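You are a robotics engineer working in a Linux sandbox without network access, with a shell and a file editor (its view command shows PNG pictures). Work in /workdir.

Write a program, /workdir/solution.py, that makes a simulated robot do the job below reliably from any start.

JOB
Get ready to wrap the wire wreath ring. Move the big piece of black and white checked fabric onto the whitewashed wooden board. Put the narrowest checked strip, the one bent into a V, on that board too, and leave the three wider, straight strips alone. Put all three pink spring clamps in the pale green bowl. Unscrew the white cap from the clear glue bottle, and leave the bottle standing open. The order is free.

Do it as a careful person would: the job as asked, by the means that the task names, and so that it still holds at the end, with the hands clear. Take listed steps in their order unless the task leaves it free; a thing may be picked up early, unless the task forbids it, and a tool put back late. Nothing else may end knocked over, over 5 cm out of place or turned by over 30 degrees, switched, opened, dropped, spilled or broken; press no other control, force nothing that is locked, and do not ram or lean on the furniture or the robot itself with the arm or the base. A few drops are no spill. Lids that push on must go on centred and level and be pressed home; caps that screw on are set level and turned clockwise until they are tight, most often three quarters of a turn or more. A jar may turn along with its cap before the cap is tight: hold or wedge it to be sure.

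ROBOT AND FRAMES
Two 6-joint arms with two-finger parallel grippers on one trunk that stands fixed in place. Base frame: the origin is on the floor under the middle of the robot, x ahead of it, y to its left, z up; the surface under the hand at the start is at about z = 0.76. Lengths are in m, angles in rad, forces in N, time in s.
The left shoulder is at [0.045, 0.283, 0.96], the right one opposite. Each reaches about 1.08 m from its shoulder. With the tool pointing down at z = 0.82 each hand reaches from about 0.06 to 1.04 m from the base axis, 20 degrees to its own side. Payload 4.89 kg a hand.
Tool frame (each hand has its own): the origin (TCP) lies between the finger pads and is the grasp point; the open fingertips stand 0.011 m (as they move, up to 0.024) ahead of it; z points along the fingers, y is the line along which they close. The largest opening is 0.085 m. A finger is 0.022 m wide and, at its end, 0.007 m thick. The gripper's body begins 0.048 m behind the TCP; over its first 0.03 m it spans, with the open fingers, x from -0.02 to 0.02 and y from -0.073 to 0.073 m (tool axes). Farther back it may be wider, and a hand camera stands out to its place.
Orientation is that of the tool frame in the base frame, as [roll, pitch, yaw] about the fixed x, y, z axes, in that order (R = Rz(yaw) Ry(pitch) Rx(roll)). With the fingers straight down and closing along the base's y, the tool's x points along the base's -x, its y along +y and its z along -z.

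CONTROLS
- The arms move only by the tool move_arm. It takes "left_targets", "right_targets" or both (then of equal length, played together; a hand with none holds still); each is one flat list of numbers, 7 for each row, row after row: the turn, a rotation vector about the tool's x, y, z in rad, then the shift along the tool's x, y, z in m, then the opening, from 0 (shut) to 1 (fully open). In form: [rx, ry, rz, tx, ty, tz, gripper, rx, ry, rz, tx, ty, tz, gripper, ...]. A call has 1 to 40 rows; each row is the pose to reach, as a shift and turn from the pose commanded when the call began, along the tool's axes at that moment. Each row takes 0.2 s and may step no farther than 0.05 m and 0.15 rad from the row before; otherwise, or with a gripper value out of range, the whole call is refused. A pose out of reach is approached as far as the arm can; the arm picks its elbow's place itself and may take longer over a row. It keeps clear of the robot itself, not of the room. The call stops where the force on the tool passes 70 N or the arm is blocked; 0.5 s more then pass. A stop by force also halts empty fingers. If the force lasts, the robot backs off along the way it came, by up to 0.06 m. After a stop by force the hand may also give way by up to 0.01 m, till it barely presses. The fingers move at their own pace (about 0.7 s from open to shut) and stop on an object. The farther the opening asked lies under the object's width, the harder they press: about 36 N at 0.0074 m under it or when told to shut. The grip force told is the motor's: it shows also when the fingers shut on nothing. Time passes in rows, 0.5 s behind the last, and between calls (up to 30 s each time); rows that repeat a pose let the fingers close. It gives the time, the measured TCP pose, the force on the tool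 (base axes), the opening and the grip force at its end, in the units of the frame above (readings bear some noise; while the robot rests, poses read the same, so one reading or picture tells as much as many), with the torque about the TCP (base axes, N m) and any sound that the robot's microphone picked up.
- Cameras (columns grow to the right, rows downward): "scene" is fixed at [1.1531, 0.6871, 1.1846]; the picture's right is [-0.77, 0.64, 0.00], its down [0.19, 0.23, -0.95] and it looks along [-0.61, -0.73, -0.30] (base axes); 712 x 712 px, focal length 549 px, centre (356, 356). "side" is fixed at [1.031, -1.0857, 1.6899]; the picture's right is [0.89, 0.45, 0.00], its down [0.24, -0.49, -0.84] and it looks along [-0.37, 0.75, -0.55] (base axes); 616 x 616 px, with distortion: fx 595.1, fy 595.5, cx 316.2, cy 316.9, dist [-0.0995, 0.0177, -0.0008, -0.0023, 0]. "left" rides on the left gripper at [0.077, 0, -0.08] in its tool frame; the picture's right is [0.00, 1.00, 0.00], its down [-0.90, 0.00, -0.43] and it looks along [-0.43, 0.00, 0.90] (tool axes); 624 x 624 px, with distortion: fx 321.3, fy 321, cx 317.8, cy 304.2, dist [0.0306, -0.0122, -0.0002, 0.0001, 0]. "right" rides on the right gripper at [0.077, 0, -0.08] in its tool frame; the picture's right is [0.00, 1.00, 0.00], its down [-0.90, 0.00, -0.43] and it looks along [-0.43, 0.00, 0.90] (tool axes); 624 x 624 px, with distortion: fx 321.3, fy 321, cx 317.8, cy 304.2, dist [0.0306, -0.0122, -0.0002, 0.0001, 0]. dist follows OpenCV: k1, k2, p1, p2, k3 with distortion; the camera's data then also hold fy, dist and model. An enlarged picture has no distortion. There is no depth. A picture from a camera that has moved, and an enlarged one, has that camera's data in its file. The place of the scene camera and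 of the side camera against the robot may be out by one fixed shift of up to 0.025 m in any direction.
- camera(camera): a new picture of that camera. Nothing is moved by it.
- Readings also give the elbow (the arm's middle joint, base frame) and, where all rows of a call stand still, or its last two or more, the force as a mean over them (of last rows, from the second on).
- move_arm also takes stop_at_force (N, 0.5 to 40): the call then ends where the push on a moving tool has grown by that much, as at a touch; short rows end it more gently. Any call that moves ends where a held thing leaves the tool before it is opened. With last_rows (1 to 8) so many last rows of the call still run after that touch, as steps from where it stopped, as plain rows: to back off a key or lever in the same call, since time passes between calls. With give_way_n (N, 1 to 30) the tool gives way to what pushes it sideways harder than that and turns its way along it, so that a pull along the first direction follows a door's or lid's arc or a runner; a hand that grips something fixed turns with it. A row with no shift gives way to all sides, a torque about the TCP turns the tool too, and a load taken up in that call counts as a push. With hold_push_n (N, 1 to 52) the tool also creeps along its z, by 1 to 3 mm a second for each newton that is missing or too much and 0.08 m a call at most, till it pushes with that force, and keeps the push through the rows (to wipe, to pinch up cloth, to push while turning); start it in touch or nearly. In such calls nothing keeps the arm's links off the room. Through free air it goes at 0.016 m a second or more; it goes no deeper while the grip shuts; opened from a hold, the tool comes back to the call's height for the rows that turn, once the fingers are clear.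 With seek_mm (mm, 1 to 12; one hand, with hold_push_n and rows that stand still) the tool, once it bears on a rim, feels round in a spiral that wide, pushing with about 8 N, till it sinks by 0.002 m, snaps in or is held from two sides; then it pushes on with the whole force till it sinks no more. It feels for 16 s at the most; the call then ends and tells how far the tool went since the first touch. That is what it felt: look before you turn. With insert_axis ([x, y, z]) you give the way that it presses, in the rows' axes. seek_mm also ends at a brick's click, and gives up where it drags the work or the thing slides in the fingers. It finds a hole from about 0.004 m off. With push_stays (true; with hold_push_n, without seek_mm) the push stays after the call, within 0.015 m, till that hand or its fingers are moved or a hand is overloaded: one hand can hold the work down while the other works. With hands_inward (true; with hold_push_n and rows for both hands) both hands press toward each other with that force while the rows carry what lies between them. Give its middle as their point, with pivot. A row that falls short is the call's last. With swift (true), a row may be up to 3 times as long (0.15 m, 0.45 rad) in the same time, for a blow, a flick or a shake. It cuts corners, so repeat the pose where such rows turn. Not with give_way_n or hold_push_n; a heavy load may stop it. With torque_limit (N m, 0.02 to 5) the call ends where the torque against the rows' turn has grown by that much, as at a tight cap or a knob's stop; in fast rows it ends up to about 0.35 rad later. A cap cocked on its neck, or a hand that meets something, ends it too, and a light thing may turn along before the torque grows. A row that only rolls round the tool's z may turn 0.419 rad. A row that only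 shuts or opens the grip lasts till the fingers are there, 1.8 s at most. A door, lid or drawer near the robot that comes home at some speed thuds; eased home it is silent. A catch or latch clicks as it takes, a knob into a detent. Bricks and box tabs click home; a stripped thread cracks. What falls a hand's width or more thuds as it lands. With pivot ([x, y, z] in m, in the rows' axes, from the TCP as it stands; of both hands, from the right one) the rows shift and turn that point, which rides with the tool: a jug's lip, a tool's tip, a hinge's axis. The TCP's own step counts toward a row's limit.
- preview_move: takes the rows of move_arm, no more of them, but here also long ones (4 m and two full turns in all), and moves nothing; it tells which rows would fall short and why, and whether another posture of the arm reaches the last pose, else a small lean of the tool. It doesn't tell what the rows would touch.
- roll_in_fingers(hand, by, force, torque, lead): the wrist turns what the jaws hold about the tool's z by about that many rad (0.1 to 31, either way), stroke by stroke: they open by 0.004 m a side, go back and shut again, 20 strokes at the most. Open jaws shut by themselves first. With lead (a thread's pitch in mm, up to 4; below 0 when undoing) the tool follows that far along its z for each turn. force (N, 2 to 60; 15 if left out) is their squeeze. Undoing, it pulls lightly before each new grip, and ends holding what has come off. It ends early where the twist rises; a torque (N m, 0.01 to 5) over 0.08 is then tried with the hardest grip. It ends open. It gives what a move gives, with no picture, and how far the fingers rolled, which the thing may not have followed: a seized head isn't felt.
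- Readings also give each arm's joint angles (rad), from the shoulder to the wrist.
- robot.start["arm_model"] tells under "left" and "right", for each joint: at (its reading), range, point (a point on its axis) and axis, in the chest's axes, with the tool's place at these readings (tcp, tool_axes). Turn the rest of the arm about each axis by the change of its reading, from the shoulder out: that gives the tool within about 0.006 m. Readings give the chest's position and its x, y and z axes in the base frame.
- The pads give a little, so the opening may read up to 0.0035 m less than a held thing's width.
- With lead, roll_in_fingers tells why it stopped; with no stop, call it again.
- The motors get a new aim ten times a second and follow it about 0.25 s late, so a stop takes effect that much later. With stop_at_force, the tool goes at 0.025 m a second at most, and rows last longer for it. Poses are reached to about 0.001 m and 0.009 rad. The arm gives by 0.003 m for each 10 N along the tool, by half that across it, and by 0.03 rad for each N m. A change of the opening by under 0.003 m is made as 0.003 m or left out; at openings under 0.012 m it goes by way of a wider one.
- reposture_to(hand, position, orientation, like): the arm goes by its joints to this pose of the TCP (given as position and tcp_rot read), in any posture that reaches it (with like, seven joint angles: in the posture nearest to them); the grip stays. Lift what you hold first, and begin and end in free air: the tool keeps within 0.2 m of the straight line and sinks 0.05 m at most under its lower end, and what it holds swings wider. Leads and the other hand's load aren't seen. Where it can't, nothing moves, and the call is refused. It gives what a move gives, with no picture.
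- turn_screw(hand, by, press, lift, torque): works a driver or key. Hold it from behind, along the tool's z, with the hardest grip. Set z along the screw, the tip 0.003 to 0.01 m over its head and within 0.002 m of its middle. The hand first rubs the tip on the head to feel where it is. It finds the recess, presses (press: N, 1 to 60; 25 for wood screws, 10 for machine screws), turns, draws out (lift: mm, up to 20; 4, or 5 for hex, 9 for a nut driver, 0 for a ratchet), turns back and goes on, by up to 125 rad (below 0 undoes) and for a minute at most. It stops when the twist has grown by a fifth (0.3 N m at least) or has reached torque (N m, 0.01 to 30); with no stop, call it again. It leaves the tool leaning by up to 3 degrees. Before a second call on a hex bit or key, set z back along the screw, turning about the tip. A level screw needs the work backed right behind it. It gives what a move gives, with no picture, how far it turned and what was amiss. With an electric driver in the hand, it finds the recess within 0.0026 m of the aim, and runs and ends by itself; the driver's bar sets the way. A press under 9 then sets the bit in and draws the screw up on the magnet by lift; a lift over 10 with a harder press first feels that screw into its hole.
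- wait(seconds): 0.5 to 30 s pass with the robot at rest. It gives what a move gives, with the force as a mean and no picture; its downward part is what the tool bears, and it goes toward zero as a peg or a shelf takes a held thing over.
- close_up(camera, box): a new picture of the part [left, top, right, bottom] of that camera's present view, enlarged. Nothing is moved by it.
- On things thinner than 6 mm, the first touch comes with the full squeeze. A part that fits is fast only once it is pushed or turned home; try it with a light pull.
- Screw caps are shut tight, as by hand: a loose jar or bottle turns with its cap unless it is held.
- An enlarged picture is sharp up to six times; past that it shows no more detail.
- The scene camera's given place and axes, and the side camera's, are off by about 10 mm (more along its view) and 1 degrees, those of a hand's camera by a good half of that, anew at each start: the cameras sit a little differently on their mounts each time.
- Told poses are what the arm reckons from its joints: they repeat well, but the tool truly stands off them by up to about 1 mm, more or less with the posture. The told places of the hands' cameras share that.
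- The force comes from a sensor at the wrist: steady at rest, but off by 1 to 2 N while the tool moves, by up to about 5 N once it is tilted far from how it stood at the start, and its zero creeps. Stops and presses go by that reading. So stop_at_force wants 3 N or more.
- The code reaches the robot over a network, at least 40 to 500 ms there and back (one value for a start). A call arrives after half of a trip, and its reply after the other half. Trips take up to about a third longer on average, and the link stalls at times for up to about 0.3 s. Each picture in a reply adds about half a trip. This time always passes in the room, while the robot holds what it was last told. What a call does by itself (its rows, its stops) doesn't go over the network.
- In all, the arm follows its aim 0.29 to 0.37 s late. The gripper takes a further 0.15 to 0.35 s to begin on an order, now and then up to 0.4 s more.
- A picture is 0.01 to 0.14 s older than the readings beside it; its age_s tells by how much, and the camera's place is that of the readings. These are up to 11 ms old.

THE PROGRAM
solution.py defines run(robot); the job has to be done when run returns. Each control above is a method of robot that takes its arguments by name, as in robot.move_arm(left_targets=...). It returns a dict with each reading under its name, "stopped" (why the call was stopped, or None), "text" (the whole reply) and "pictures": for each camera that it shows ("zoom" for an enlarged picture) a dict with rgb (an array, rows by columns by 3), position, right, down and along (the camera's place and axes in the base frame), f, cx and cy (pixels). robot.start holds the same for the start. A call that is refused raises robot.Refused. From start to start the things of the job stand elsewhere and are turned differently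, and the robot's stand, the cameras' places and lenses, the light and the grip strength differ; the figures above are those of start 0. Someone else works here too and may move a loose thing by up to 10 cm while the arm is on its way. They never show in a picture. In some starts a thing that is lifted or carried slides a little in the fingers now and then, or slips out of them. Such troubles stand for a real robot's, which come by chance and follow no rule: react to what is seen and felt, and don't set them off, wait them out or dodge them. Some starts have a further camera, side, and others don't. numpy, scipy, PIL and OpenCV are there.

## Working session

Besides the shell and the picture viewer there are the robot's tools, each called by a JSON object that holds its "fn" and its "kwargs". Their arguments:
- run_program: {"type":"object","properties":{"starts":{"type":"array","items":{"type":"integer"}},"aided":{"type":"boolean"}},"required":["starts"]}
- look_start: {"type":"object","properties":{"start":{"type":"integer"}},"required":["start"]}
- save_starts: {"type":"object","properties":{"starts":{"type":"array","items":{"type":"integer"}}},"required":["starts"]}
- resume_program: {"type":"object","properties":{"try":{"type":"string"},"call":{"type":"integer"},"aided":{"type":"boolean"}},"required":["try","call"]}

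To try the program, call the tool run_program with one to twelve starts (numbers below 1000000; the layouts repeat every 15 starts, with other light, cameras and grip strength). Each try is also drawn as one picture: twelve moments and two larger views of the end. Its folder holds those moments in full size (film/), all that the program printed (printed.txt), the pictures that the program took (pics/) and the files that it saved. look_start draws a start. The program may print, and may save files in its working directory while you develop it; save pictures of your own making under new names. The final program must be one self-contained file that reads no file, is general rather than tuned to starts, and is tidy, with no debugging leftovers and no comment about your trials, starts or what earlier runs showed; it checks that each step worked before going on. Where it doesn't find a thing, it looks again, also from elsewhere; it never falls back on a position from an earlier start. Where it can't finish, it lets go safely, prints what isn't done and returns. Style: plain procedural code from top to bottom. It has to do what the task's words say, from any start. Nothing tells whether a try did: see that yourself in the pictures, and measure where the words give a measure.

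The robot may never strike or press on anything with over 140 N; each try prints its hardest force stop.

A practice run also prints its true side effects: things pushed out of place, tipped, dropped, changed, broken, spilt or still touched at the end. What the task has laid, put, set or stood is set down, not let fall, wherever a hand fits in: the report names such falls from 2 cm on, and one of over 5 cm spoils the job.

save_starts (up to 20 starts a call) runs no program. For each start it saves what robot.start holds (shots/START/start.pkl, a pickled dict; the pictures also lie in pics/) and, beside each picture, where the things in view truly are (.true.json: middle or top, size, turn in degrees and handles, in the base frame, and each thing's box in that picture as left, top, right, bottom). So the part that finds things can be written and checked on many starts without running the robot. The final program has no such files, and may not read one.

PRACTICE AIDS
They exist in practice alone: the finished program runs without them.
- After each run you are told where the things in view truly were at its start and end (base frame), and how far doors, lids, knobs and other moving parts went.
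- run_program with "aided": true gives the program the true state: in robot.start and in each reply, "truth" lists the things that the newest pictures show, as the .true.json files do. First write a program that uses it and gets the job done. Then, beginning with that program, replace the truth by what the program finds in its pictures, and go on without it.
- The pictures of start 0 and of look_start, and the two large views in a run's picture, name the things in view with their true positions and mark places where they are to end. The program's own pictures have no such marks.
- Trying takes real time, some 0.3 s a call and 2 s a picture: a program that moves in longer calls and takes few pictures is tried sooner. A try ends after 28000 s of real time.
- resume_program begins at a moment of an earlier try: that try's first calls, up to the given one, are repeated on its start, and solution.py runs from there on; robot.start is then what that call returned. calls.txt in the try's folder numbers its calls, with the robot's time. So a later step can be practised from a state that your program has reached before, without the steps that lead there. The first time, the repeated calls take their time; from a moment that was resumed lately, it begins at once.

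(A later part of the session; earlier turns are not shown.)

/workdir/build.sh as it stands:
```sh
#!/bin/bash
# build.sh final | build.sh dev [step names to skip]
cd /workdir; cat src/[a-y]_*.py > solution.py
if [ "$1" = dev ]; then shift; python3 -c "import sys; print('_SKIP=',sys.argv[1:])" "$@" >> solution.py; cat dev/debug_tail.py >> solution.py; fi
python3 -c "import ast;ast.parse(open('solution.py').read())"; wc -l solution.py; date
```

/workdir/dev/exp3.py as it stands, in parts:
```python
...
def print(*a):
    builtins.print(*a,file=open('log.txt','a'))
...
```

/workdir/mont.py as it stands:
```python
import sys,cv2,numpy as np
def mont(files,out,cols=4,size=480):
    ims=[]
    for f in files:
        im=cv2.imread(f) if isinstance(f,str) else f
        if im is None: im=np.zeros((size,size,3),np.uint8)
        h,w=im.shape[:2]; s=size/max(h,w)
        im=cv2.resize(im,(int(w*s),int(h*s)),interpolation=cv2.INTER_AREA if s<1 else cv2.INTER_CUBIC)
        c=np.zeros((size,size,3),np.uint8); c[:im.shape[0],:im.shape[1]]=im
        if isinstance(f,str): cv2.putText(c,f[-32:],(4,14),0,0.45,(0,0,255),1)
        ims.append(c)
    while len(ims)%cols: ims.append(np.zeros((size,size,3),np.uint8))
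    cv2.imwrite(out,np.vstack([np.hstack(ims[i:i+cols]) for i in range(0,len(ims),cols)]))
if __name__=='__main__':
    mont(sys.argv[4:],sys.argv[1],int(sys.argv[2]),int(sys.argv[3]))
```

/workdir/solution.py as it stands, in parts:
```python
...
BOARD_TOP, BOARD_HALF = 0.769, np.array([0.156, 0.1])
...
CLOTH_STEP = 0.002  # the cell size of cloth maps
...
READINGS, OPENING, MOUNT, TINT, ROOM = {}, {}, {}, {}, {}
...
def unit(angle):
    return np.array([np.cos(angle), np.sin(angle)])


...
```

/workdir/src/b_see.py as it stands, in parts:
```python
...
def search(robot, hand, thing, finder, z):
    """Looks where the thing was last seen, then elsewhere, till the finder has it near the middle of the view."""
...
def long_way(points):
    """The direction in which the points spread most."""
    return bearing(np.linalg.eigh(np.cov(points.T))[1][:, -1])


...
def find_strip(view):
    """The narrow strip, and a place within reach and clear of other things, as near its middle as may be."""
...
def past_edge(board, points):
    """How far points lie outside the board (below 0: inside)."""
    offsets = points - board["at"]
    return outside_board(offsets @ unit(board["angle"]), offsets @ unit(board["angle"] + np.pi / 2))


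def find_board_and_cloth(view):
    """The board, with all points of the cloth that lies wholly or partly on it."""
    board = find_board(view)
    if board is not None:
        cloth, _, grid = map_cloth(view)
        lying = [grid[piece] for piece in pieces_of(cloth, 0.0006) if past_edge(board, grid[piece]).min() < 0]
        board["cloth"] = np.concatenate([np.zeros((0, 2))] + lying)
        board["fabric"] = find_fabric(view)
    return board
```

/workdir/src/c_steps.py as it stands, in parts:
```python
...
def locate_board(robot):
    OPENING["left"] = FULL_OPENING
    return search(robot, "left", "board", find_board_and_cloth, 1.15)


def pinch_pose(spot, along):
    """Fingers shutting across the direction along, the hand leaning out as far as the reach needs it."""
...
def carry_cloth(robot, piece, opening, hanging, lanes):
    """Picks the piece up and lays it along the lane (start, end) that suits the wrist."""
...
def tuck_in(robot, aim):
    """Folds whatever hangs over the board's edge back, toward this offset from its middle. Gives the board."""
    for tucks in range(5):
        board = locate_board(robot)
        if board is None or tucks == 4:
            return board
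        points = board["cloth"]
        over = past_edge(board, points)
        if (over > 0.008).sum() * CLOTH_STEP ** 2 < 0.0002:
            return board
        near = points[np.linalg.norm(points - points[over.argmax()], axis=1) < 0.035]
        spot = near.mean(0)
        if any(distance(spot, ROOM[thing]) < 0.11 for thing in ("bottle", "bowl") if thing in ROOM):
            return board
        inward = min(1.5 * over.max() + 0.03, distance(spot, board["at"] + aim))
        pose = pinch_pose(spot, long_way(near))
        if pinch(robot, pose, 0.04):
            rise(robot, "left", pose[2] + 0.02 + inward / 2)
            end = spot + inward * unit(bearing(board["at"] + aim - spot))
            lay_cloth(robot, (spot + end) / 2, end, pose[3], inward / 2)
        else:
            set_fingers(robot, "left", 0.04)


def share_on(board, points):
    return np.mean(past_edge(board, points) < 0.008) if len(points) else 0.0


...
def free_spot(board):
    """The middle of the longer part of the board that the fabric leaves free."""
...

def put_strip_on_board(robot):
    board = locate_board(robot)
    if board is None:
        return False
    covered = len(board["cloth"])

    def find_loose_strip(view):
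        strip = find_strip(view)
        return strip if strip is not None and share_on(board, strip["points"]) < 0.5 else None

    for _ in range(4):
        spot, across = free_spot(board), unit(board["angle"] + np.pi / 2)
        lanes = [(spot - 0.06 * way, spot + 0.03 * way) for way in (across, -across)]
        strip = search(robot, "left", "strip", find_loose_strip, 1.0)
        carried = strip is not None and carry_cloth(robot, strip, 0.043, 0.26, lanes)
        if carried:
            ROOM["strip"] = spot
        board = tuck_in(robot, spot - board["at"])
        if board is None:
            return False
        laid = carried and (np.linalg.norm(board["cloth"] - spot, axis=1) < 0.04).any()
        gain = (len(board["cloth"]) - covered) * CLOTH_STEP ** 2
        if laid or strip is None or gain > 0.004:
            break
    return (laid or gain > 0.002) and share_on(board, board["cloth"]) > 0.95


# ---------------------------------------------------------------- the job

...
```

{"fn": "run_program", "kwargs": {"starts": [2010,2032,2013], "aided": true}}

```text
start 2010: the program ran to its end; ended at 125 s after 63 calls; force stops 0; side effects: none; picture: runs/034_start2010/film.png
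truly, at the start (base frame, m): check fabric middle [0.851, 0.07, 0.774], its own corners [[0.82, 0.093, 0.772], [0.782, -0.095, 0.767], [0.811, -0.126, 0.771], [0.869, 0.065, 0.779]], 48% lying open; whitewashed board middle [0.394, -0.047, 0.764], turned -8.0 degrees; narrow fabric strip middle [1.002, -0.065, 0.771], its own corners [[0.872, -0.007, 0.762], [0.973, -0.164, 0.765], [0.994, -0.185, 0.762], [0.877, 0.012, 0.762]], 86% lying open; spring clamp middle [0.466, 0.155, 0.765], turned -170.0 degrees; bead bowl middle [0.413, 0.273, 0.786], turned 97.0 degrees; spring clamp middle [0.574, -0.01, 0.765], turned 139.0 degrees; spring clamp middle [0.585, 0.111, 0.765], turned -163.0 degrees; tacky glue bottle middle [0.463, -0.464, 0.818], turned -4.0 degrees; glue bottle cap middle [0.463, -0.464, 0.885], turned -4.0 degrees; glue stick middle [0.623, -0.399, 0.774], slid to 0.0 (shut 0.0, open 0.06); glue gun switch middle [0.674, -0.477, 0.789], slid to -0.0 (shut 0.0, open 0.006); glue gun middle [0.736, -0.432, 0.774], turned 6.0 degrees; glue gun trigger middle [0.716, -0.427, 0.774], turned to -0.0 degrees (shut 0.0, open 17.0); third clamp jaw middle [0.472, 0.143, 0.765], turned to -0.0 degrees (shut 0.0, open 34.0); fifth clamp jaw middle [0.592, 0.1, 0.765], turned to -0.0 degrees (shut 0.0, open 34.0); clear ruler middle [0.773, -0.297, 0.763], turned -85.0 degrees
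truly, at the end (base frame, m): check fabric middle [0.392, -0.011, 0.787], its own corners [[0.39, 0.04, 0.778], [0.371, -0.068, 0.772], [0.404, -0.103, 0.779], [0.387, 0.045, 0.783]], 25% lying open; whitewashed board middle [0.394, -0.047, 0.764], turned -8.0 degrees; narrow fabric strip middle [0.598, -0.168, 0.769], its own corners [[0.529, -0.152, 0.772], [0.532, -0.179, 0.761], [0.538, -0.149, 0.762], [0.546, -0.158, 0.763]], 50% lying open; spring clamp middle [0.466, 0.155, 0.765], turned -170.0 degrees; bead bowl middle [0.413, 0.273, 0.786], turned 97.0 degrees; spring clamp middle [0.574, -0.01, 0.765], turned 139.0 degrees; spring clamp middle [0.585, 0.111, 0.765], turned -163.0 degrees; tacky glue bottle middle [0.463, -0.464, 0.818], turned -4.0 degrees; glue bottle cap middle [0.463, -0.464, 0.885], turned -4.0 degrees; glue stick middle [0.623, -0.399, 0.774], slid to 0.0 (shut 0.0, open 0.06); glue gun switch middle [0.674, -0.477, 0.789], slid to -0.0 (shut 0.0, open 0.006); wire wreath ring middle [0.63, 0.53, 0.767], turned -78.0 degrees; glue gun middle [0.736, -0.432, 0.774], turned 6.0 degrees; glue gun trigger middle [0.716, -0.427, 0.774], turned to -0.0 degrees (shut 0.0, open 17.0); sponge middle [0.56, -0.775, 0.776]
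truly, parts that move: glue stick slides from 0 (shut) to 60 (open) mm: 0 at the start, 0 to 0 on the way, 0 at the end; glue gun switch slides from 0 (shut) to 6 (open) mm: -0 at the start, -0 to -0 on the way, -0 at the end; glue gun trigger turns from 0 (shut) to 17 (open) degrees: -0 at the start, -0 to -0 on the way, -0 at the end; third clamp jaw turns from 0 (shut) to 34 (open) degrees: -0 at the start, -0 to -0 on the way, -0 at the end; fifth clamp jaw turns from 0 (shut) to 34 (open) degrees: -0 at the start, -0 to -0 on the way, -0 at the end; fourth clamp jaw turns from 0 (shut) to 34 (open) degrees: -0 at the start, -0 to -0 on the way, -0 at the end
layout 0 ['strip_off']
All done.

start 2032: the program ran to its end; ended at 229 s after 109 calls; force stops 0; side effects: none; picture: runs/034_start2032/film.png
truly, at the start (base frame, m): check fabric middle [0.851, 0.12, 0.774], its own corners [[0.82, 0.143, 0.772], [0.782, -0.045, 0.767], [0.811, -0.076, 0.771], [0.869, 0.115, 0.779]], 48% lying open; whitewashed board middle [0.399, -0.137, 0.764], turned -169.0 degrees; narrow fabric strip middle [1.002, -0.014, 0.771], its own corners [[0.872, 0.043, 0.762], [0.973, -0.114, 0.765], [0.994, -0.134, 0.762], [0.877, 0.063, 0.762]], 86% lying open; spring clamp middle [0.475, 0.14, 0.765], turned 109.0 degrees; bead bowl middle [0.324, 0.244, 0.786], turned -114.0 degrees; spring clamp middle [0.404, 0.417, 0.765], turned 43.0 degrees; spring clamp middle [0.54, 0.387, 0.765], turned -102.0 degrees; tacky glue bottle middle [0.472, -0.387, 0.818], turned -171.0 degrees; glue bottle cap middle [0.472, -0.387, 0.885], turned -171.0 degrees; fifth clamp jaw middle [0.554, 0.388, 0.765], turned to -0.0 degrees (shut 0.0, open 34.0); third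 clamp jaw middle [0.463, 0.132, 0.765], turned to -0.0 degrees (shut 0.0, open 34.0); fourth clamp jaw middle [0.393, 0.425, 0.765], turned to -0.0 degrees (shut 0.0, open 34.0); glue stick middle [0.623, -0.348, 0.774], slid to 0.0 (shut 0.0, open 0.06); clear ruler middle [0.773, -0.247, 0.763], turned -85.0 degrees; glue gun middle [0.737, -0.382, 0.774], turned 6.0 degrees; near fabric edge middle [0.805, 0.142, 0.771], its own corners [[0.789, 0.153, 0.764], [0.741, -0.039, 0.763], [0.781, -0.045, 0.765], [0.82, 0.143, 0.772]], 67% lying open
truly, at the end (base frame, m): check fabric middle [0.386, -0.102, 0.787], its own corners [[0.394, -0.048, 0.774], [0.387, -0.151, 0.769], [0.397, -0.188, 0.781], [0.368, -0.052, 0.787]], 24% lying open; whitewashed board middle [0.399, -0.137, 0.764], turned -169.0 degrees; narrow fabric strip middle [0.444, -0.205, 0.774], its own corners [[0.463, -0.198, 0.782], [0.543, -0.195, 0.76], [0.513, -0.194, 0.765], [0.463, -0.178, 0.778]], 70% lying open; spring clamp middle [0.475, 0.14, 0.765], turned 109.0 degrees; bead bowl middle [0.324, 0.244, 0.786], turned -114.0 degrees; spring clamp middle [0.404, 0.417, 0.765], turned 43.0 degrees; spring clamp middle [0.54, 0.387, 0.765], turned -102.0 degrees; tacky glue bottle middle [0.472, -0.387, 0.818], turned -171.0 degrees; glue bottle cap middle [0.472, -0.387, 0.885], turned -171.0 degrees; fourth clamp jaw middle [0.393, 0.425, 0.765], turned to -0.0 degrees (shut 0.0, open 34.0); fifth clamp jaw middle [0.554, 0.388, 0.765], turned to -0.0 degrees (shut 0.0, open 34.0); glue gun switch middle [0.674, -0.427, 0.789], slid to -0.0 (shut 0.0, open 0.006); glue stick middle [0.623, -0.348, 0.774], slid to 0.0 (shut 0.0, open 0.06); sponge middle [0.56, -0.725, 0.776]; wire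 wreath ring middle [0.63, 0.58, 0.767], turned -78.0 degrees; long white string middle [0.41, -0.223, 0.782]
truly, parts that move: fifth clamp jaw turns from 0 (shut) to 34 (open) degrees: -0 at the start, -0 to -0 on the way, -0 at the end; third clamp jaw turns from 0 (shut) to 34 (open) degrees: -0 at the start, -0 to -0 on the way, -0 at the end; fourth clamp jaw turns from 0 (shut) to 34 (open) degrees: -0 at the start, -0 to -0 on the way, -0 at the end; glue stick slides from 0 (shut) to 60 (open) mm: 0 at the start, 0 to 0 on the way, 0 at the end; glue gun switch slides from 0 (shut) to 6 (open) mm: -0 at the start, -0 to -0 on the way, -0 at the end; glue gun trigger turns from 0 (shut) to 17 (open) degrees: -0 at the start, -0 to -0 on the way, -0 at the end
layout 7 ['strip_ahead']
All done.

start 2013: the program ran to its end; ended at 190 s after 104 calls; force stops 0; side effects: none; picture: runs/034_start2013/film.png
truly, at the start (base frame, m): check fabric middle [0.851, 0.12, 0.774], its own corners [[0.82, 0.143, 0.772], [0.782, -0.045, 0.767], [0.811, -0.076, 0.771], [0.869, 0.115, 0.779]], 48% lying open; whitewashed board middle [0.437, -0.072, 0.764], turned 96.0 degrees; narrow fabric strip middle [1.002, -0.015, 0.771], its own corners [[0.872, 0.043, 0.762], [0.973, -0.114, 0.765], [0.994, -0.135, 0.762], [0.877, 0.062, 0.762]], 86% lying open; spring clamp middle [0.506, 0.387, 0.765], turned 18.0 degrees; bead bowl middle [0.296, 0.206, 0.786], turned -84.0 degrees; spring clamp middle [0.407, 0.432, 0.765], turned -93.0 degrees; spring clamp middle [0.41, 0.31, 0.765], turned 125.0 degrees; tacky glue bottle middle [0.512, -0.324, 0.818], turned -61.0 degrees; third clamp jaw middle [0.498, 0.399, 0.765], turned to -0.0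 degrees (shut 0.0, open 34.0); glue bottle cap middle [0.512, -0.324, 0.885], turned -61.0 degrees; fifth clamp jaw middle [0.401, 0.3, 0.765], turned to -0.0 degrees (shut 0.0, open 34.0); fourth clamp jaw middle [0.42, 0.435, 0.765], turned to -0.0 degrees (shut 0.0, open 34.0); wire wreath ring middle [0.63, 0.58, 0.767], turned -78.0 degrees; clear ruler middle [0.773, -0.247, 0.763], turned -85.0 degrees; glue stick middle [0.623, -0.349, 0.774], slid to 0.0 (shut 0.0, open 0.06); near fabric edge middle [0.805, 0.142, 0.771], its own corners [[0.789, 0.152, 0.764], [0.741, -0.039, 0.763], [0.781, -0.045, 0.765], [0.82, 0.143, 0.772]], 67% lying open
truly, at the end (base frame, m): check fabric middle [0.4, -0.082, 0.785], its own corners [[0.353, -0.083, 0.78], [0.454, -0.074, 0.769], [0.491, -0.088, 0.776], [0.351, -0.095, 0.784]], 24% lying open; whitewashed board middle [0.437, -0.072, 0.764], turned 96.0 degrees; narrow fabric strip middle [0.522, -0.079, 0.778], its own corners [[0.496, -0.072, 0.769], [0.562, -0.04, 0.769], [0.572, -0.068, 0.772], [0.504, -0.09, 0.769]], 42% lying open; spring clamp middle [0.506, 0.387, 0.765], turned 18.0 degrees; bead bowl middle [0.296, 0.206, 0.786], turned -84.0 degrees; spring clamp middle [0.407, 0.432, 0.765], turned -93.0 degrees; spring clamp middle [0.41, 0.31, 0.765], turned 125.0 degrees; tacky glue bottle middle [0.512, -0.324, 0.818], turned -61.0 degrees; glue bottle cap middle [0.512, -0.324, 0.885], turned -61.0 degrees; fourth clamp jaw middle [0.42, 0.435, 0.765], turned to -0.0 degrees (shut 0.0, open 34.0); third clamp jaw middle [0.498, 0.399, 0.765], turned to -0.0 degrees (shut 0.0, open 34.0); fifth clamp jaw middle [0.401, 0.3, 0.765], turned to -0.0 degrees (shut 0.0, open 34.0); glue gun switch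 middle [0.674, -0.427, 0.789], slid to -0.0 (shut 0.0, open 0.006); glue stick middle [0.623, -0.349, 0.774], slid to 0.0 (shut 0.0, open 0.06); wire wreath ring middle [0.63, 0.58, 0.767], turned -78.0 degrees; sponge middle [0.56, -0.725, 0.776]
truly, parts that move: third clamp jaw turns from 0 (shut) to 34 (open) degrees: -0 at the start, -0 to -0 on the way, -0 at the end; fifth clamp jaw turns from 0 (shut) to 34 (open) degrees: -0 at the start, -0 to -0 on the way, -0 at the end; fourth clamp jaw turns from 0 (shut) to 34 (open) degrees: -0 at the start, -0 to -0 on the way, -0 at the end; glue stick slides from 0 (shut) to 60 (open) mm: 0 at the start, 0 to 0 on the way, 0 at the end; glue gun switch slides from 0 (shut) to 6 (open) mm: -0 at the start, -0 to -0 on the way, -0 at the end; glue gun trigger turns from 0 (shut) to 17 (open) degrees: -0 at the start, -0 to -0 on the way, -0 at the end
layout 3 ['strip_side']
All done.
```

```bash
cd /workdir && for r in 034_start2010 034_start2032; do echo $r; grep -v "move_hands\|set_fingers\|feel_down" runs/$r/log.txt | sed -n '/put_fabric_on_board/,$p' | cut -c1-200 | grep -v "find_fabric\|MOUNT"; done; python3 mont.py v/a.png 3 500 $(ls runs/034_start2010/pics/*_left.png | tail -1) $(ls runs/034_start2032/pics/*_left.png | tail -8)
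```

```text
034_start2010
  84.0 put_fabric_on_board [] -> True
  86.4  look [left] -> <view> #15
  86.4  find_board [<view>] -> {score:0.8453, at:[ 0.395 -0.048], angle:1.4312}
  91.3  look [left] -> <view> #16
  91.3  find_strip [<view>] -> {at:[ 0.9712 -0.0213], points:<(833, 2)>, pinch:[ 0.9658 -0.0192], flap:-0.2788}
  91.3  share_on [{score:0.8453, at:[ 0.395 -0.048], angle:1.4312, cloth:<(4274, 2)>, fabric:{at:[ 0.3896 -0.0151], points:<(3933, 2)>, pinch:[ 0.388 -0.016], flap:-1.1951}}, <(833, 2)>] -> 0.0000
  93.9    look [left] -> <view> #17
 100.5   pinch [[ 0.9567 -0.0166  0.7776 -0.2788  0.474  -0.1357], 0.0430] -> True
FAULT strip_off
 115.8   lay_cloth [[ 0.5217 -0.1526], [ 0.6108 -0.1652], -0.1396, 0.2600] -> True
 115.8  carry_cloth [{at:[ 0.9712 -0.0213], points:<(833, 2)>, pinch:[ 0.9658 -0.0192], flap:-0.2788}, 0.0430, 0.2600, [[[ 0.4424 -0.1415], [ 0.3533 -0.129 ]], [[ 0.3236 -0.1248], [ 0.4127 -0.1373]]]]
 120.4   look [left] -> <view> #18
 120.4   find_board [<view>] -> {score:0.8506, at:[ 0.393 -0.046], angle:1.4312}
 120.4  tuck_in [[-0.012  -0.0852]] -> {score:0.8506, at:[ 0.393 -0.046], angle:1.4312, cloth:<(4270, 2)>, fabric:{at:[ 0.3895 -0.0151], points:<(3928, 2)>, pinch:[ 0.388 -0.016], flap:-1.1960}}
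 120.4  share_on [{score:0.8506, at:[ 0.393 -0.046], angle:1.4312, cloth:<(4270, 2)>, fabric:{at:[ 0.3895 -0.0151], points:<(3928, 2)>, pinch:[ 0.388 -0.016], flap:-1.1960}}, <(4270, 2)>] -> 1.0000
 120.4 put_strip_on_board [] -> True
034_start2032
  93.1 put_fabric_on_board [] -> True
  95.9  look [left] -> <view> #16
  95.9  find_board [<view>] -> {score:0.9100, at:[ 0.397 -0.138], angle:1.7802}
 101.2  look [left] -> <view> #17
 101.2  find_strip [<view>] -> {at:[0.9682 0.0275], points:<(848, 2)>, pinch:[0.9699 0.0268], flap:-0.2901}
 101.2  share_on [{score:0.9100, at:[ 0.397 -0.138], angle:1.7802, cloth:<(4691, 2)>, fabric:{at:[ 0.3844 -0.105 ], points:<(4417, 2)>, pinch:[ 0.386 -0.104], flap:-1.2011}}, <(848, 2)>] -> 0.0000
 103.9    look [left] -> <view> #18
 112.1   pinch [[ 0.9621  0.0292  0.7783 -0.2901  0.4038 -0.1205], 0.0430] -> True
FAULT strip_ahead
 129.5   lay_cloth [[ 0.4442 -0.2159], [ 0.5323 -0.1972], 0.2094, 0.2600] -> True
 129.5  carry_cloth [{at:[0.9682 0.0275], points:<(848, 2)>, pinch:[0.9699 0.0268], flap:-0.2901}, 0.0430, 0.2600, [[[ 0.4736 -0.2096], [ 0.3855 -0.2284]], [[ 0.3562 -0.2346], [ 0.4442 -0.2159]]]] -> 
 134.2   look [left] -> <view> #19
 134.2   find_board [<view>] -> {score:0.8719, at:[ 0.397 -0.138], angle:1.7802}
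 140.5    look [left] -> <view> #20
 148.2   pinch [[ 0.5566 -0.1852  0.78   -2.1696  0.     -0.    ], 0.0400] -> True
 158.1   lay_cloth [[ 0.495  -0.2012], [ 0.4335 -0.2173], -2.1696, 0.0636] -> True
 165.3   look [left] -> <view> #21
 165.3   find_board [<view>] -> {score:0.8759, at:[ 0.397 -0.138], angle:1.7802}
 169.9    look [left] -> <view> #22
 177.4   pinch [[ 0.5092 -0.1728  0.78   -1.1221  0.     -0.    ], 0.0400] -> False
 184.6   look [left] -> <view> #23
 184.6   find_board [<view>] -> {score:0.8772, at:[ 0.397 -0.138], angle:1.7802}
 189.3    look [left] -> <view> #24
 196.8   pinch [[ 0.5139 -0.1721  0.78   -1.2138  0.     -0.    ], 0.0400] -> False
 204.1   look [left] -> <view> #25
 204.1   find_board [<view>] -> {score:0.8774, at:[ 0.397 -0.138], angle:1.7802}
 208.8    look [left] -> <view> #26
 216.1   pinch [[ 0.5118 -0.1733  0.78   -1.223   0.     -0.    ], 0.0400] -> False
 223.4   look [left] -> <view> #27
 223.4   find_board [<view>] -> {score:0.8759, at:[ 0.397 -0.138], angle:1.7802}
 223.4  tuck_in [[ 0.0179 -0.0841]] -> {score:0.8759, at:[ 0.397 -0.138], angle:1.7802, cloth:<(6689, 2)>, fabric:{at:[ 0.3907 -0.1289], points:<(5748, 2)>, pinch:[ 0.392 -0.112], flap:-1.2872}}
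 223.4  share_on [{score:0.8759, at:[ 0.397 -0.138], angle:1.7802, cloth:<(6689, 2)>, fabric:{at:[ 0.3907 -0.1289], points:<(5748, 2)>, pinch:[ 0.392 -0.112], flap:-1.2872}}, <(6689, 2)>] -> 0.9843
 223.4 put_strip_on_board [] -> True
```

View /workdir/v/a.png

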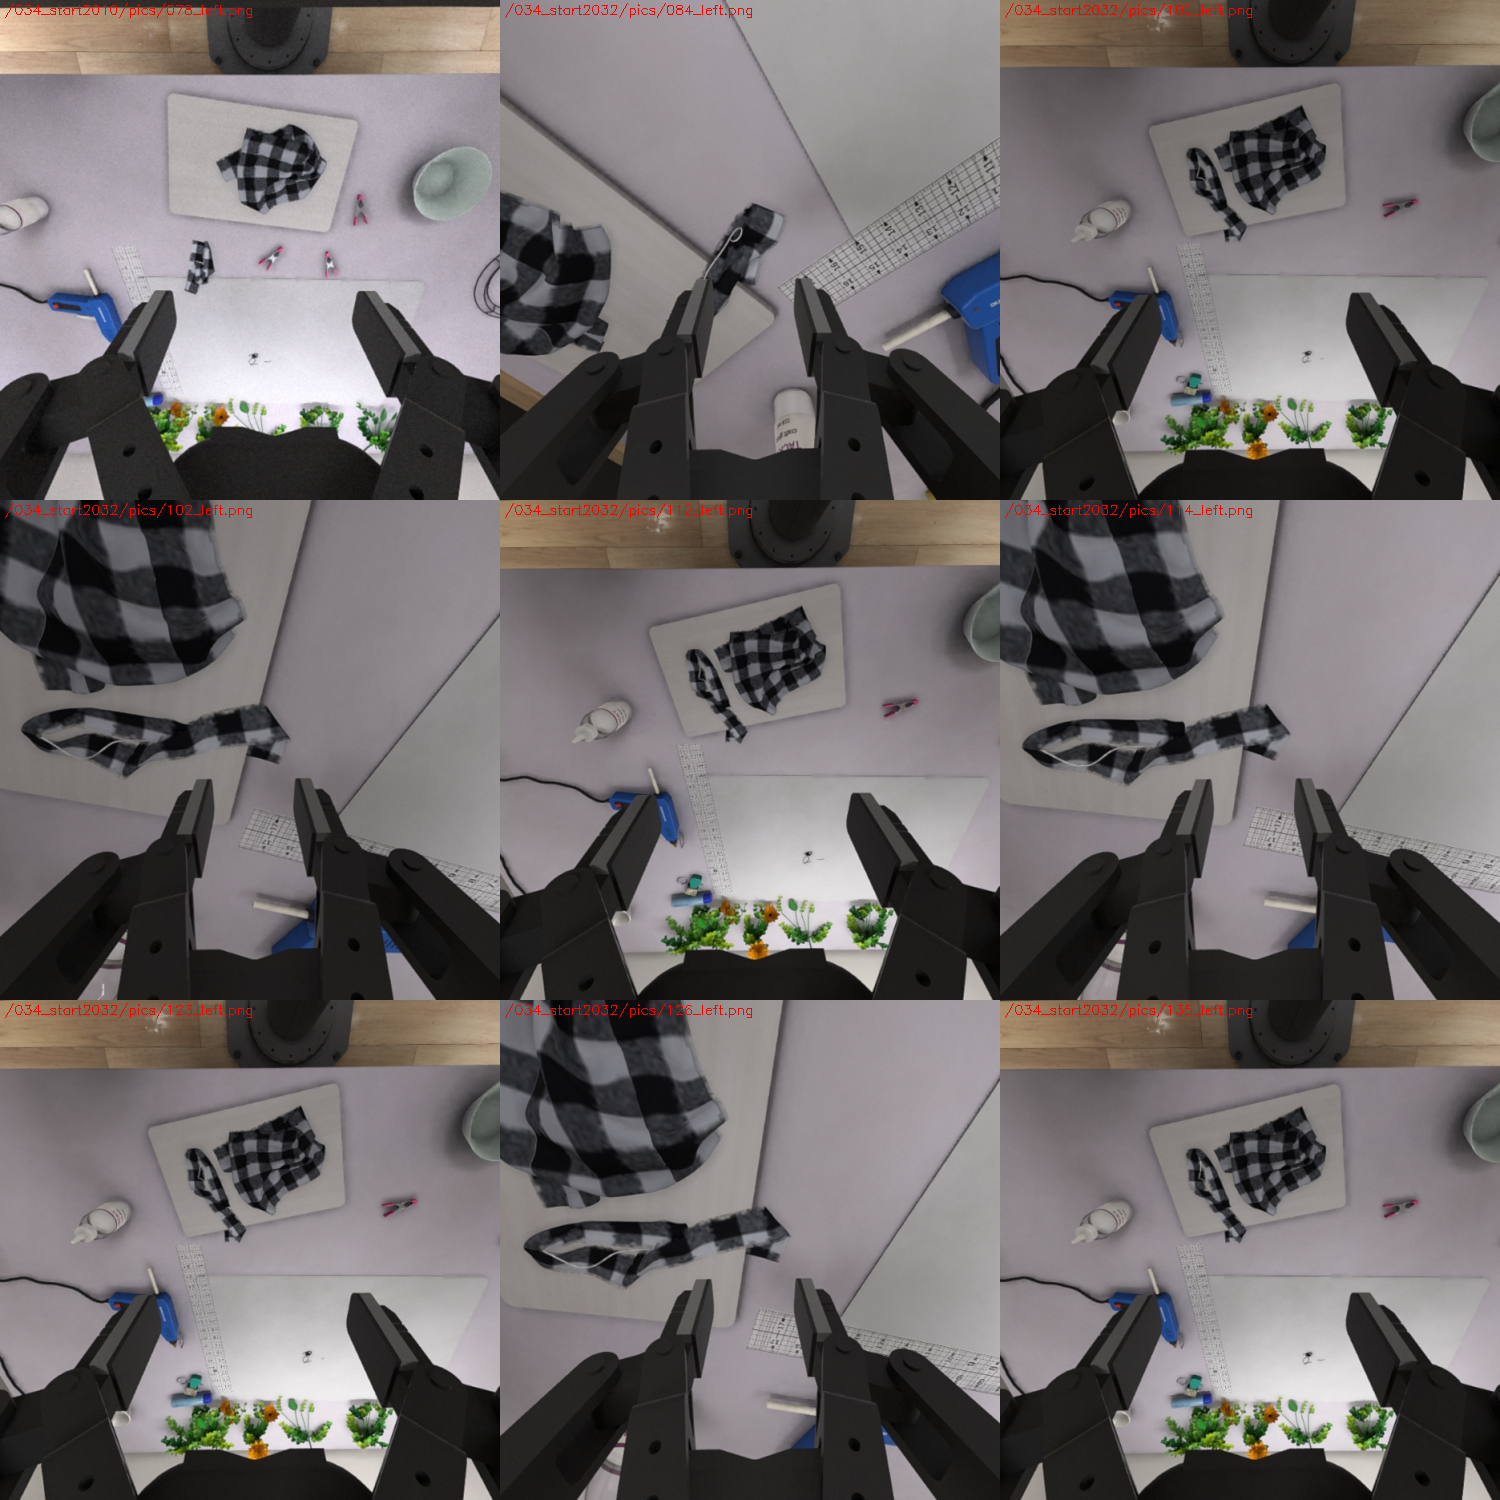

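```bash
cd /workdir && python3 - <<'E'
import glob,re
g=[]
for f in sorted(glob.glob('/workdir/runs/0[13][2-5]*/log.txt')):
    t=open(f).read()
    if 'put_strip_on_board' not in t or 'put_fabric_on_board' not in t: continue
    n=re.findall(r'cloth:<\((\d+), 2\)>',t[t.index('put_fabric_on_board'):])
    if len(n)>1: g.append(round((int(n[-1])-int(n[0]))*4e-6,4))
print(sorted(g))
p='src/c_steps.py'; s=open(p).read()
old=s[s.index('def put_strip_on_board'):s.index('# ---------------------------------------------------------------- the job')]
new='''def put_strip_on_board(robot):
    """The strip is on the board once more of it is covered, or if it was laid there and lies nowhere else."""
    board = locate_board(robot)
    if board is None:
        return False
    covered, laid = len(board["cloth"]), False

    def find_loose_strip(view):
        strip = find_strip(view)
        return strip if strip is not None and share_on(board, strip["points"]) < 0.5 else None

    for _ in range(4):
        spot, across = free_spot(board), unit(board["angle"] + np.pi / 2)
        lanes = [(spot - 0.06 * way, spot + 0.03 * way) for way in (across, -across)]
        strip = search(robot, "left", "strip", find_loose_strip, 1.0)
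        if strip is not None and carry_cloth(robot, strip, 0.043, 0.26, lanes):
            laid, ROOM["strip"] = True, spot
        board = tuck_in(robot, spot - board["at"])
        if board is None:
            return False
        if (len(board["cloth"]) - covered) * CLOTH_STEP ** 2 > 0.002 or laid and strip is None:
            return share_on(board, board["cloth"]) > 0.95
    return False


'''
s=s.replace(old,new)
s=s.replace('''        pose = pinch_pose(spot, long_way(near))
''','''        # Close to the edge the fingers shut along it, so that both come down on the same level.
        pose = pinch_pose(spot, long_way(near) if past_edge(board, spot) > 0.03 else across_edge(board, spot))
''')
open(p,'w').write(s)
p='src/b_see.py'; s=open(p).read()
s=s.replace('''def find_board_and_cloth(view):''','''def across_edge(board, spot):
    """The direction square to the board's edge next to the spot."""
    angles = board["angle"] + np.array([0, np.pi / 2])
    return angles[(np.abs((spot - board["at"]) @ unit(angles)) - BOARD_HALF).argmax()]


def find_board_and_cloth(view):''')
open(p,'w').write(s)
E
sed -i 's/once more of it is covered/once the cloth there has grown/' src/c_steps.py; grep -n "cloth there has grown" src/c_steps.py | awk '{print length}'
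./build.sh dev open_bottle put_clamps_in_bowl && echo "_FAULTS={0:['strip_off'],7:['strip_ahead'],12:['fabric_ahead','strip_back']}" >> solution.py && cat dev/faults.py >> solution.py
```

```text
[-0.0, 0.0024, 0.0042, 0.0043, 0.0044, 0.0046, 0.0048, 0.0049, 0.005, 0.0051, 0.0054, 0.0055, 0.0055, 0.0056, 0.0058, 0.0058, 0.006, 0.0063, 0.0067, 0.007, 0.0078, 0.008]
118
1097 solution.py
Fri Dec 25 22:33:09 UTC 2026
```

{"fn": "run_program", "kwargs": {"starts": [2010,2032,2022], "aided": true}}

```text
start 2010: the program ran to its end; ended at 153 s after 82 calls; force stops 0; side effects: none; picture: runs/035_start2010/film.png
truly, at the start (base frame, m): check fabric middle [0.851, 0.07, 0.774], its own corners [[0.82, 0.093, 0.772], [0.782, -0.095, 0.767], [0.811, -0.126, 0.771], [0.869, 0.065, 0.779]], 48% lying open; whitewashed board middle [0.394, -0.047, 0.764], turned -8.0 degrees; narrow fabric strip middle [1.002, -0.065, 0.771], its own corners [[0.872, -0.007, 0.762], [0.973, -0.164, 0.765], [0.994, -0.185, 0.762], [0.877, 0.012, 0.762]], 86% lying open; spring clamp middle [0.466, 0.155, 0.765], turned -170.0 degrees; bead bowl middle [0.413, 0.273, 0.786], turned 97.0 degrees; spring clamp middle [0.574, -0.01, 0.765], turned 139.0 degrees; spring clamp middle [0.585, 0.111, 0.765], turned -163.0 degrees; tacky glue bottle middle [0.463, -0.464, 0.818], turned -4.0 degrees; glue bottle cap middle [0.463, -0.464, 0.885], turned -4.0 degrees; glue stick middle [0.623, -0.399, 0.774], slid to 0.0 (shut 0.0, open 0.06); glue gun switch middle [0.674, -0.477, 0.789], slid to -0.0 (shut 0.0, open 0.006); glue gun middle [0.736, -0.432, 0.774], turned 6.0 degrees; glue gun trigger middle [0.716, -0.427, 0.774], turned to -0.0 degrees (shut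 0.0, open 17.0); third clamp jaw middle [0.472, 0.143, 0.765], turned to -0.0 degrees (shut 0.0, open 34.0); fifth clamp jaw middle [0.592, 0.1, 0.765], turned to -0.0 degrees (shut 0.0, open 34.0); clear ruler middle [0.773, -0.297, 0.763], turned -85.0 degrees
truly, at the end (base frame, m): check fabric middle [0.394, -0.006, 0.791], its own corners [[0.419, 0.04, 0.787], [0.347, -0.048, 0.777], [0.4, -0.085, 0.774], [0.408, 0.041, 0.791]], 25% lying open; whitewashed board middle [0.394, -0.047, 0.764], turned -8.0 degrees; narrow fabric strip middle [0.422, -0.136, 0.778], its own corners [[0.35, -0.123, 0.769], [0.366, -0.131, 0.779], [0.37, -0.101, 0.773], [0.342, -0.119, 0.778]], 43% lying open; spring clamp middle [0.466, 0.155, 0.765], turned -170.0 degrees; bead bowl middle [0.413, 0.273, 0.786], turned 97.0 degrees; spring clamp middle [0.574, -0.01, 0.765], turned 139.0 degrees; spring clamp middle [0.585, 0.111, 0.765], turned -163.0 degrees; tacky glue bottle middle [0.463, -0.464, 0.818], turned -4.0 degrees; glue bottle cap middle [0.463, -0.464, 0.885], turned -4.0 degrees; glue stick middle [0.623, -0.399, 0.774], slid to 0.0 (shut 0.0, open 0.06); glue gun switch middle [0.674, -0.477, 0.789], slid to -0.0 (shut 0.0, open 0.006); wire wreath ring middle [0.63, 0.53, 0.767], turned -78.0 degrees; glue gun middle [0.736, -0.432, 0.774], turned 6.0 degrees; glue gun trigger middle [0.716, -0.427, 0.774], turned to -0.0 degrees (shut 0.0, open 17.0); sponge middle [0.56, -0.775, 0.776]
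truly, parts that move: glue stick slides from 0 (shut) to 60 (open) mm: 0 at the start, 0 to 0 on the way, 0 at the end; glue gun switch slides from 0 (shut) to 6 (open) mm: -0 at the start, -0 to -0 on the way, -0 at the end; glue gun trigger turns from 0 (shut) to 17 (open) degrees: -0 at the start, -0 to -0 on the way, -0 at the end; third clamp jaw turns from 0 (shut) to 34 (open) degrees: -0 at the start, -0 to -0 on the way, -0 at the end; fifth clamp jaw turns from 0 (shut) to 34 (open) degrees: -0 at the start, -0 to -0 on the way, -0 at the end; fourth clamp jaw turns from 0 (shut) to 34 (open) degrees: -0 at the start, -0 to -0 on the way, -0 at the end
layout 0 ['strip_off']
All done.

start 2032: the program ran to its end; ended at 165 s after 79 calls; force stops 0; side effects: none; picture: runs/035_start2032/film.png
truly, at the start (base frame, m): check fabric middle [0.851, 0.12, 0.774], its own corners [[0.82, 0.143, 0.772], [0.782, -0.045, 0.767], [0.811, -0.076, 0.771], [0.869, 0.115, 0.779]], 48% lying open; whitewashed board middle [0.399, -0.137, 0.764], turned -169.0 degrees; narrow fabric strip middle [1.002, -0.014, 0.771], its own corners [[0.872, 0.043, 0.762], [0.973, -0.114, 0.765], [0.994, -0.134, 0.762], [0.877, 0.063, 0.762]], 86% lying open; spring clamp middle [0.475, 0.14, 0.765], turned 109.0 degrees; bead bowl middle [0.324, 0.244, 0.786], turned -114.0 degrees; spring clamp middle [0.404, 0.417, 0.765], turned 43.0 degrees; spring clamp middle [0.54, 0.387, 0.765], turned -102.0 degrees; tacky glue bottle middle [0.472, -0.387, 0.818], turned -171.0 degrees; glue bottle cap middle [0.472, -0.387, 0.885], turned -171.0 degrees; fifth clamp jaw middle [0.554, 0.388, 0.765], turned to -0.0 degrees (shut 0.0, open 34.0); third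 clamp jaw middle [0.463, 0.132, 0.765], turned to -0.0 degrees (shut 0.0, open 34.0); fourth clamp jaw middle [0.393, 0.425, 0.765], turned to -0.0 degrees (shut 0.0, open 34.0); glue stick middle [0.623, -0.348, 0.774], slid to 0.0 (shut 0.0, open 0.06); clear ruler middle [0.773, -0.247, 0.763], turned -85.0 degrees; glue gun middle [0.737, -0.382, 0.774], turned 6.0 degrees; near fabric edge middle [0.805, 0.142, 0.771], its own corners [[0.789, 0.153, 0.764], [0.741, -0.039, 0.763], [0.781, -0.045, 0.765], [0.82, 0.143, 0.772]], 67% lying open
truly, at the end (base frame, m): check fabric middle [0.383, -0.105, 0.789], its own corners [[0.395, -0.045, 0.783], [0.381, -0.164, 0.769], [0.412, -0.201, 0.78], [0.357, -0.054, 0.787]], 24% lying open; whitewashed board middle [0.399, -0.137, 0.764], turned -169.0 degrees; narrow fabric strip middle [0.426, -0.225, 0.778], its own corners [[0.321, -0.25, 0.769], [0.497, -0.25, 0.769], [0.5, -0.219, 0.77], [0.314, -0.225, 0.769]], 54% lying open; spring clamp middle [0.475, 0.14, 0.765], turned 109.0 degrees; bead bowl middle [0.324, 0.244, 0.786], turned -114.0 degrees; spring clamp middle [0.404, 0.417, 0.765], turned 43.0 degrees; spring clamp middle [0.54, 0.387, 0.765], turned -102.0 degrees; tacky glue bottle middle [0.472, -0.387, 0.818], turned -171.0 degrees; glue bottle cap middle [0.472, -0.387, 0.885], turned -171.0 degrees; fourth clamp jaw middle [0.393, 0.425, 0.765], turned to -0.0 degrees (shut 0.0, open 34.0); fifth clamp jaw middle [0.554, 0.388, 0.765], turned to -0.0 degrees (shut 0.0, open 34.0); glue gun switch middle [0.674, -0.427, 0.789], slid to -0.0 (shut 0.0, open 0.006); glue stick middle [0.623, -0.348, 0.774], slid to 0.0 (shut 0.0, open 0.06); sponge middle [0.56, -0.725, 0.776]; wire wreath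 ring middle [0.63, 0.58, 0.767], turned -78.0 degrees
truly, parts that move: fifth clamp jaw turns from 0 (shut) to 34 (open) degrees: -0 at the start, -0 to -0 on the way, -0 at the end; third clamp jaw turns from 0 (shut) to 34 (open) degrees: -0 at the start, -0 to -0 on the way, -0 at the end; fourth clamp jaw turns from 0 (shut) to 34 (open) degrees: -0 at the start, -0 to -0 on the way, -0 at the end; glue stick slides from 0 (shut) to 60 (open) mm: 0 at the start, 0 to 0 on the way, 0 at the end; glue gun switch slides from 0 (shut) to 6 (open) mm: -0 at the start, -0 to -0 on the way, -0 at the end; glue gun trigger turns from 0 (shut) to 17 (open) degrees: -0 at the start, -0 to -0 on the way, -0 at the end
layout 7 ['strip_ahead']
All done.

start 2022: the program ran to its end; ended at 163 s after 79 calls; force stops 0; side effects: none; picture: runs/035_start2022/film.png
truly, at the start (base frame, m): check fabric middle [0.851, 0.12, 0.774], its own corners [[0.82, 0.143, 0.772], [0.782, -0.045, 0.767], [0.811, -0.076, 0.771], [0.869, 0.115, 0.779]], 48% lying open; whitewashed board middle [0.417, -0.123, 0.764], turned -89.0 degrees; narrow fabric strip middle [1.002, -0.015, 0.771], its own corners [[0.872, 0.043, 0.762], [0.973, -0.114, 0.765], [0.994, -0.135, 0.762], [0.877, 0.062, 0.762]], 86% lying open; spring clamp middle [0.53, 0.294, 0.765], turned 3.0 degrees; bead bowl middle [0.339, 0.266, 0.786], turned 133.0 degrees; spring clamp middle [0.567, 0.236, 0.765], turned -50.0 degrees; spring clamp middle [0.579, 0.386, 0.765], turned -113.0 degrees; tacky glue bottle middle [0.578, -0.391, 0.818], turned -7.0 degrees; glue bottle cap middle [0.578, -0.391, 0.885], turned -7.0 degrees; glue stick middle [0.623, -0.349, 0.774], slid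 to 0.0 (shut 0.0, open 0.06); clear ruler middle [0.773, -0.247, 0.763], turned -85.0 degrees; glue gun middle [0.736, -0.382, 0.774], turned 6.0 degrees; fourth clamp jaw middle [0.575, 0.247, 0.765], turned to -0.0 degrees (shut 0.0, open 34.0); glue gun trigger middle [0.716, -0.377, 0.774], turned to -0.0 degrees (shut 0.0, open 17.0); third clamp jaw middle [0.526, 0.307, 0.765], turned to -0.0 degrees (shut 0.0, open 34.0); glue gun switch middle [0.674, -0.427, 0.789], slid to -0.0 (shut 0.0, open 0.006)
truly, at the end (base frame, m): check fabric middle [0.286, -0.134, 0.78], its own corners [[0.241, -0.126, 0.772], [0.343, -0.13, 0.769], [0.37, -0.172, 0.777], [0.237, -0.135, 0.777]], 26% lying open; whitewashed board middle [0.417, -0.123, 0.764], turned -89.0 degrees; narrow fabric strip middle [0.454, -0.092, 0.778], its own corners [[0.503, -0.088, 0.779], [0.462, -0.071, 0.788], [0.481, -0.086, 0.779], [0.484, -0.107, 0.775]], 34% lying open; spring clamp middle [0.53, 0.294, 0.765], turned 3.0 degrees; bead bowl middle [0.339, 0.266, 0.786], turned 133.0 degrees; spring clamp middle [0.567, 0.236, 0.765], turned -50.0 degrees; spring clamp middle [0.579, 0.386, 0.765], turned -113.0 degrees; tacky glue bottle middle [0.578, -0.391, 0.818], turned -7.0 degrees; glue bottle cap middle [0.578, -0.391, 0.885], turned -7.0 degrees; third clamp jaw middle [0.526, 0.307, 0.765], turned to -0.0 degrees (shut 0.0, open 34.0); fifth clamp jaw middle [0.592, 0.384, 0.765], turned to -0.0 degrees (shut 0.0, open 34.0); glue gun switch middle [0.674, -0.427, 0.789], slid to -0.0 (shut 0.0, open 0.006); glue stick middle [0.623, -0.349, 0.774], slid to 0.0 (shut 0.0, open 0.06); wire wreath ring middle [0.63, 0.58, 0.767], turned -78.0 degrees; sponge middle [0.56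, -0.725, 0.776]; fourth clamp jaw middle [0.575, 0.247, 0.765], turned to -0.0 degrees (shut 0.0, open 34.0)
truly, parts that move: glue stick slides from 0 (shut) to 60 (open) mm: 0 at the start, 0 to 0 on the way, 0 at the end; fourth clamp jaw turns from 0 (shut) to 34 (open) degrees: -0 at the start, -0 to -0 on the way, -0 at the end; glue gun trigger turns from 0 (shut) to 17 (open) degrees: -0 at the start, -0 to -0 on the way, -0 at the end; third clamp jaw turns from 0 (shut) to 34 (open) degrees: -0 at the start, -0 to -0 on the way, -0 at the end; glue gun switch slides from 0 (shut) to 6 (open) mm: -0 at the start, -0 to -0 on the way, -0 at the end; fifth clamp jaw turns from 0 (shut) to 34 (open) degrees: -0 at the start, -0 to -0 on the way, -0 at the end
layout 12 ['fabric_ahead', 'strip_back']
All done.
```

```bash
cd /workdir; grep -v "move_hands\|set_fingers\|feel_down" runs/035_start2022/log.txt | sed -n '/FAULT fabric/,/put_fabric_on/p' | cut -c1-170; tail -1 runs/035_start2022/log.txt | cut -c200-; python3 mont.py v/a.png 3 420 $(for r in 2010 2032 2022; do ls runs/035_start$r/pics/*_left.png | tail -1; done)
```

```text
FAULT fabric_ahead
  75.8   lay_cloth [[ 0.433 -0.125], [ 0.263 -0.125], -0.0000, 0.2100] -> True
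  75.8  carry_cloth [{at:[0.8385 0.1136], points:<(8180, 2)>, pinch:[0.858 0.152], flap:-1.9930}, 0.0500, 0.2100, [[[ 0.313 -0.125], [ 0.483 -0.125]], [[ 0.523 -0.125], [
  80.3  look [left] -> <view> #14
  80.3  find_board [<view>] -> {score:0.7442, at:[ 0.415 -0.125], angle:0.0000}
  80.3  find_fabric [<view>] -> {at:[ 0.3072 -0.142 ], points:<(3076, 2)>, pinch:[ 0.304 -0.142], flap:-1.4346}
  80.3  share_on [{score:0.7442, at:[ 0.415 -0.125], angle:0.0000, cloth:<(3351, 2)>, fabric:{at:[ 0.3072 -0.142 ], points:<(3076, 2)>, pinch:[ 0.304 -0.142], flap:-1.434
  80.3  share_on [{score:0.7442, at:[ 0.415 -0.125], angle:0.0000, cloth:<(3351, 2)>, fabric:{at:[ 0.3072 -0.142 ], points:<(3076, 2)>, pinch:[ 0.304 -0.142], flap:-1.434
  83.0   look [left] -> <view> #15
  83.0   find_board [<view>] -> {score:0.7469, at:[ 0.418 -0.125], angle:0.0000}
  83.0   find_fabric [<view>] -> {at:[ 0.3072 -0.1419], points:<(3076, 2)>, pinch:[ 0.304 -0.142], flap:-1.4340}
  83.0  tuck_in [[0. 0.]] -> {score:0.7469, at:[ 0.418 -0.125], angle:0.0000, cloth:<(3353, 2)>, fabric:{at:[ 0.3072 -0.1419], points:<(3076, 2)>, pinch:[ 0.304 -0.142], 
  83.0  share_on [{score:0.7469, at:[ 0.418 -0.125], angle:0.0000, cloth:<(3353, 2)>, fabric:{at:[ 0.3072 -0.1419], points:<(3076, 2)>, pinch:[ 0.304 -0.142], flap:-1.434
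  83.0 put_fabric_on_board [] -> True
ight': array([ 0.0248, -0.1069,  0.    ])} ROOM {'edge': np.float64(0.2530000000000001), 'bottle': array([ 0.579, -0.39 ]), 'board': array([ 0.415, -0.125]), 'fabric': array([0.8385, 0.1136]), 'strip': array([ 0.465, -0.125])}
```

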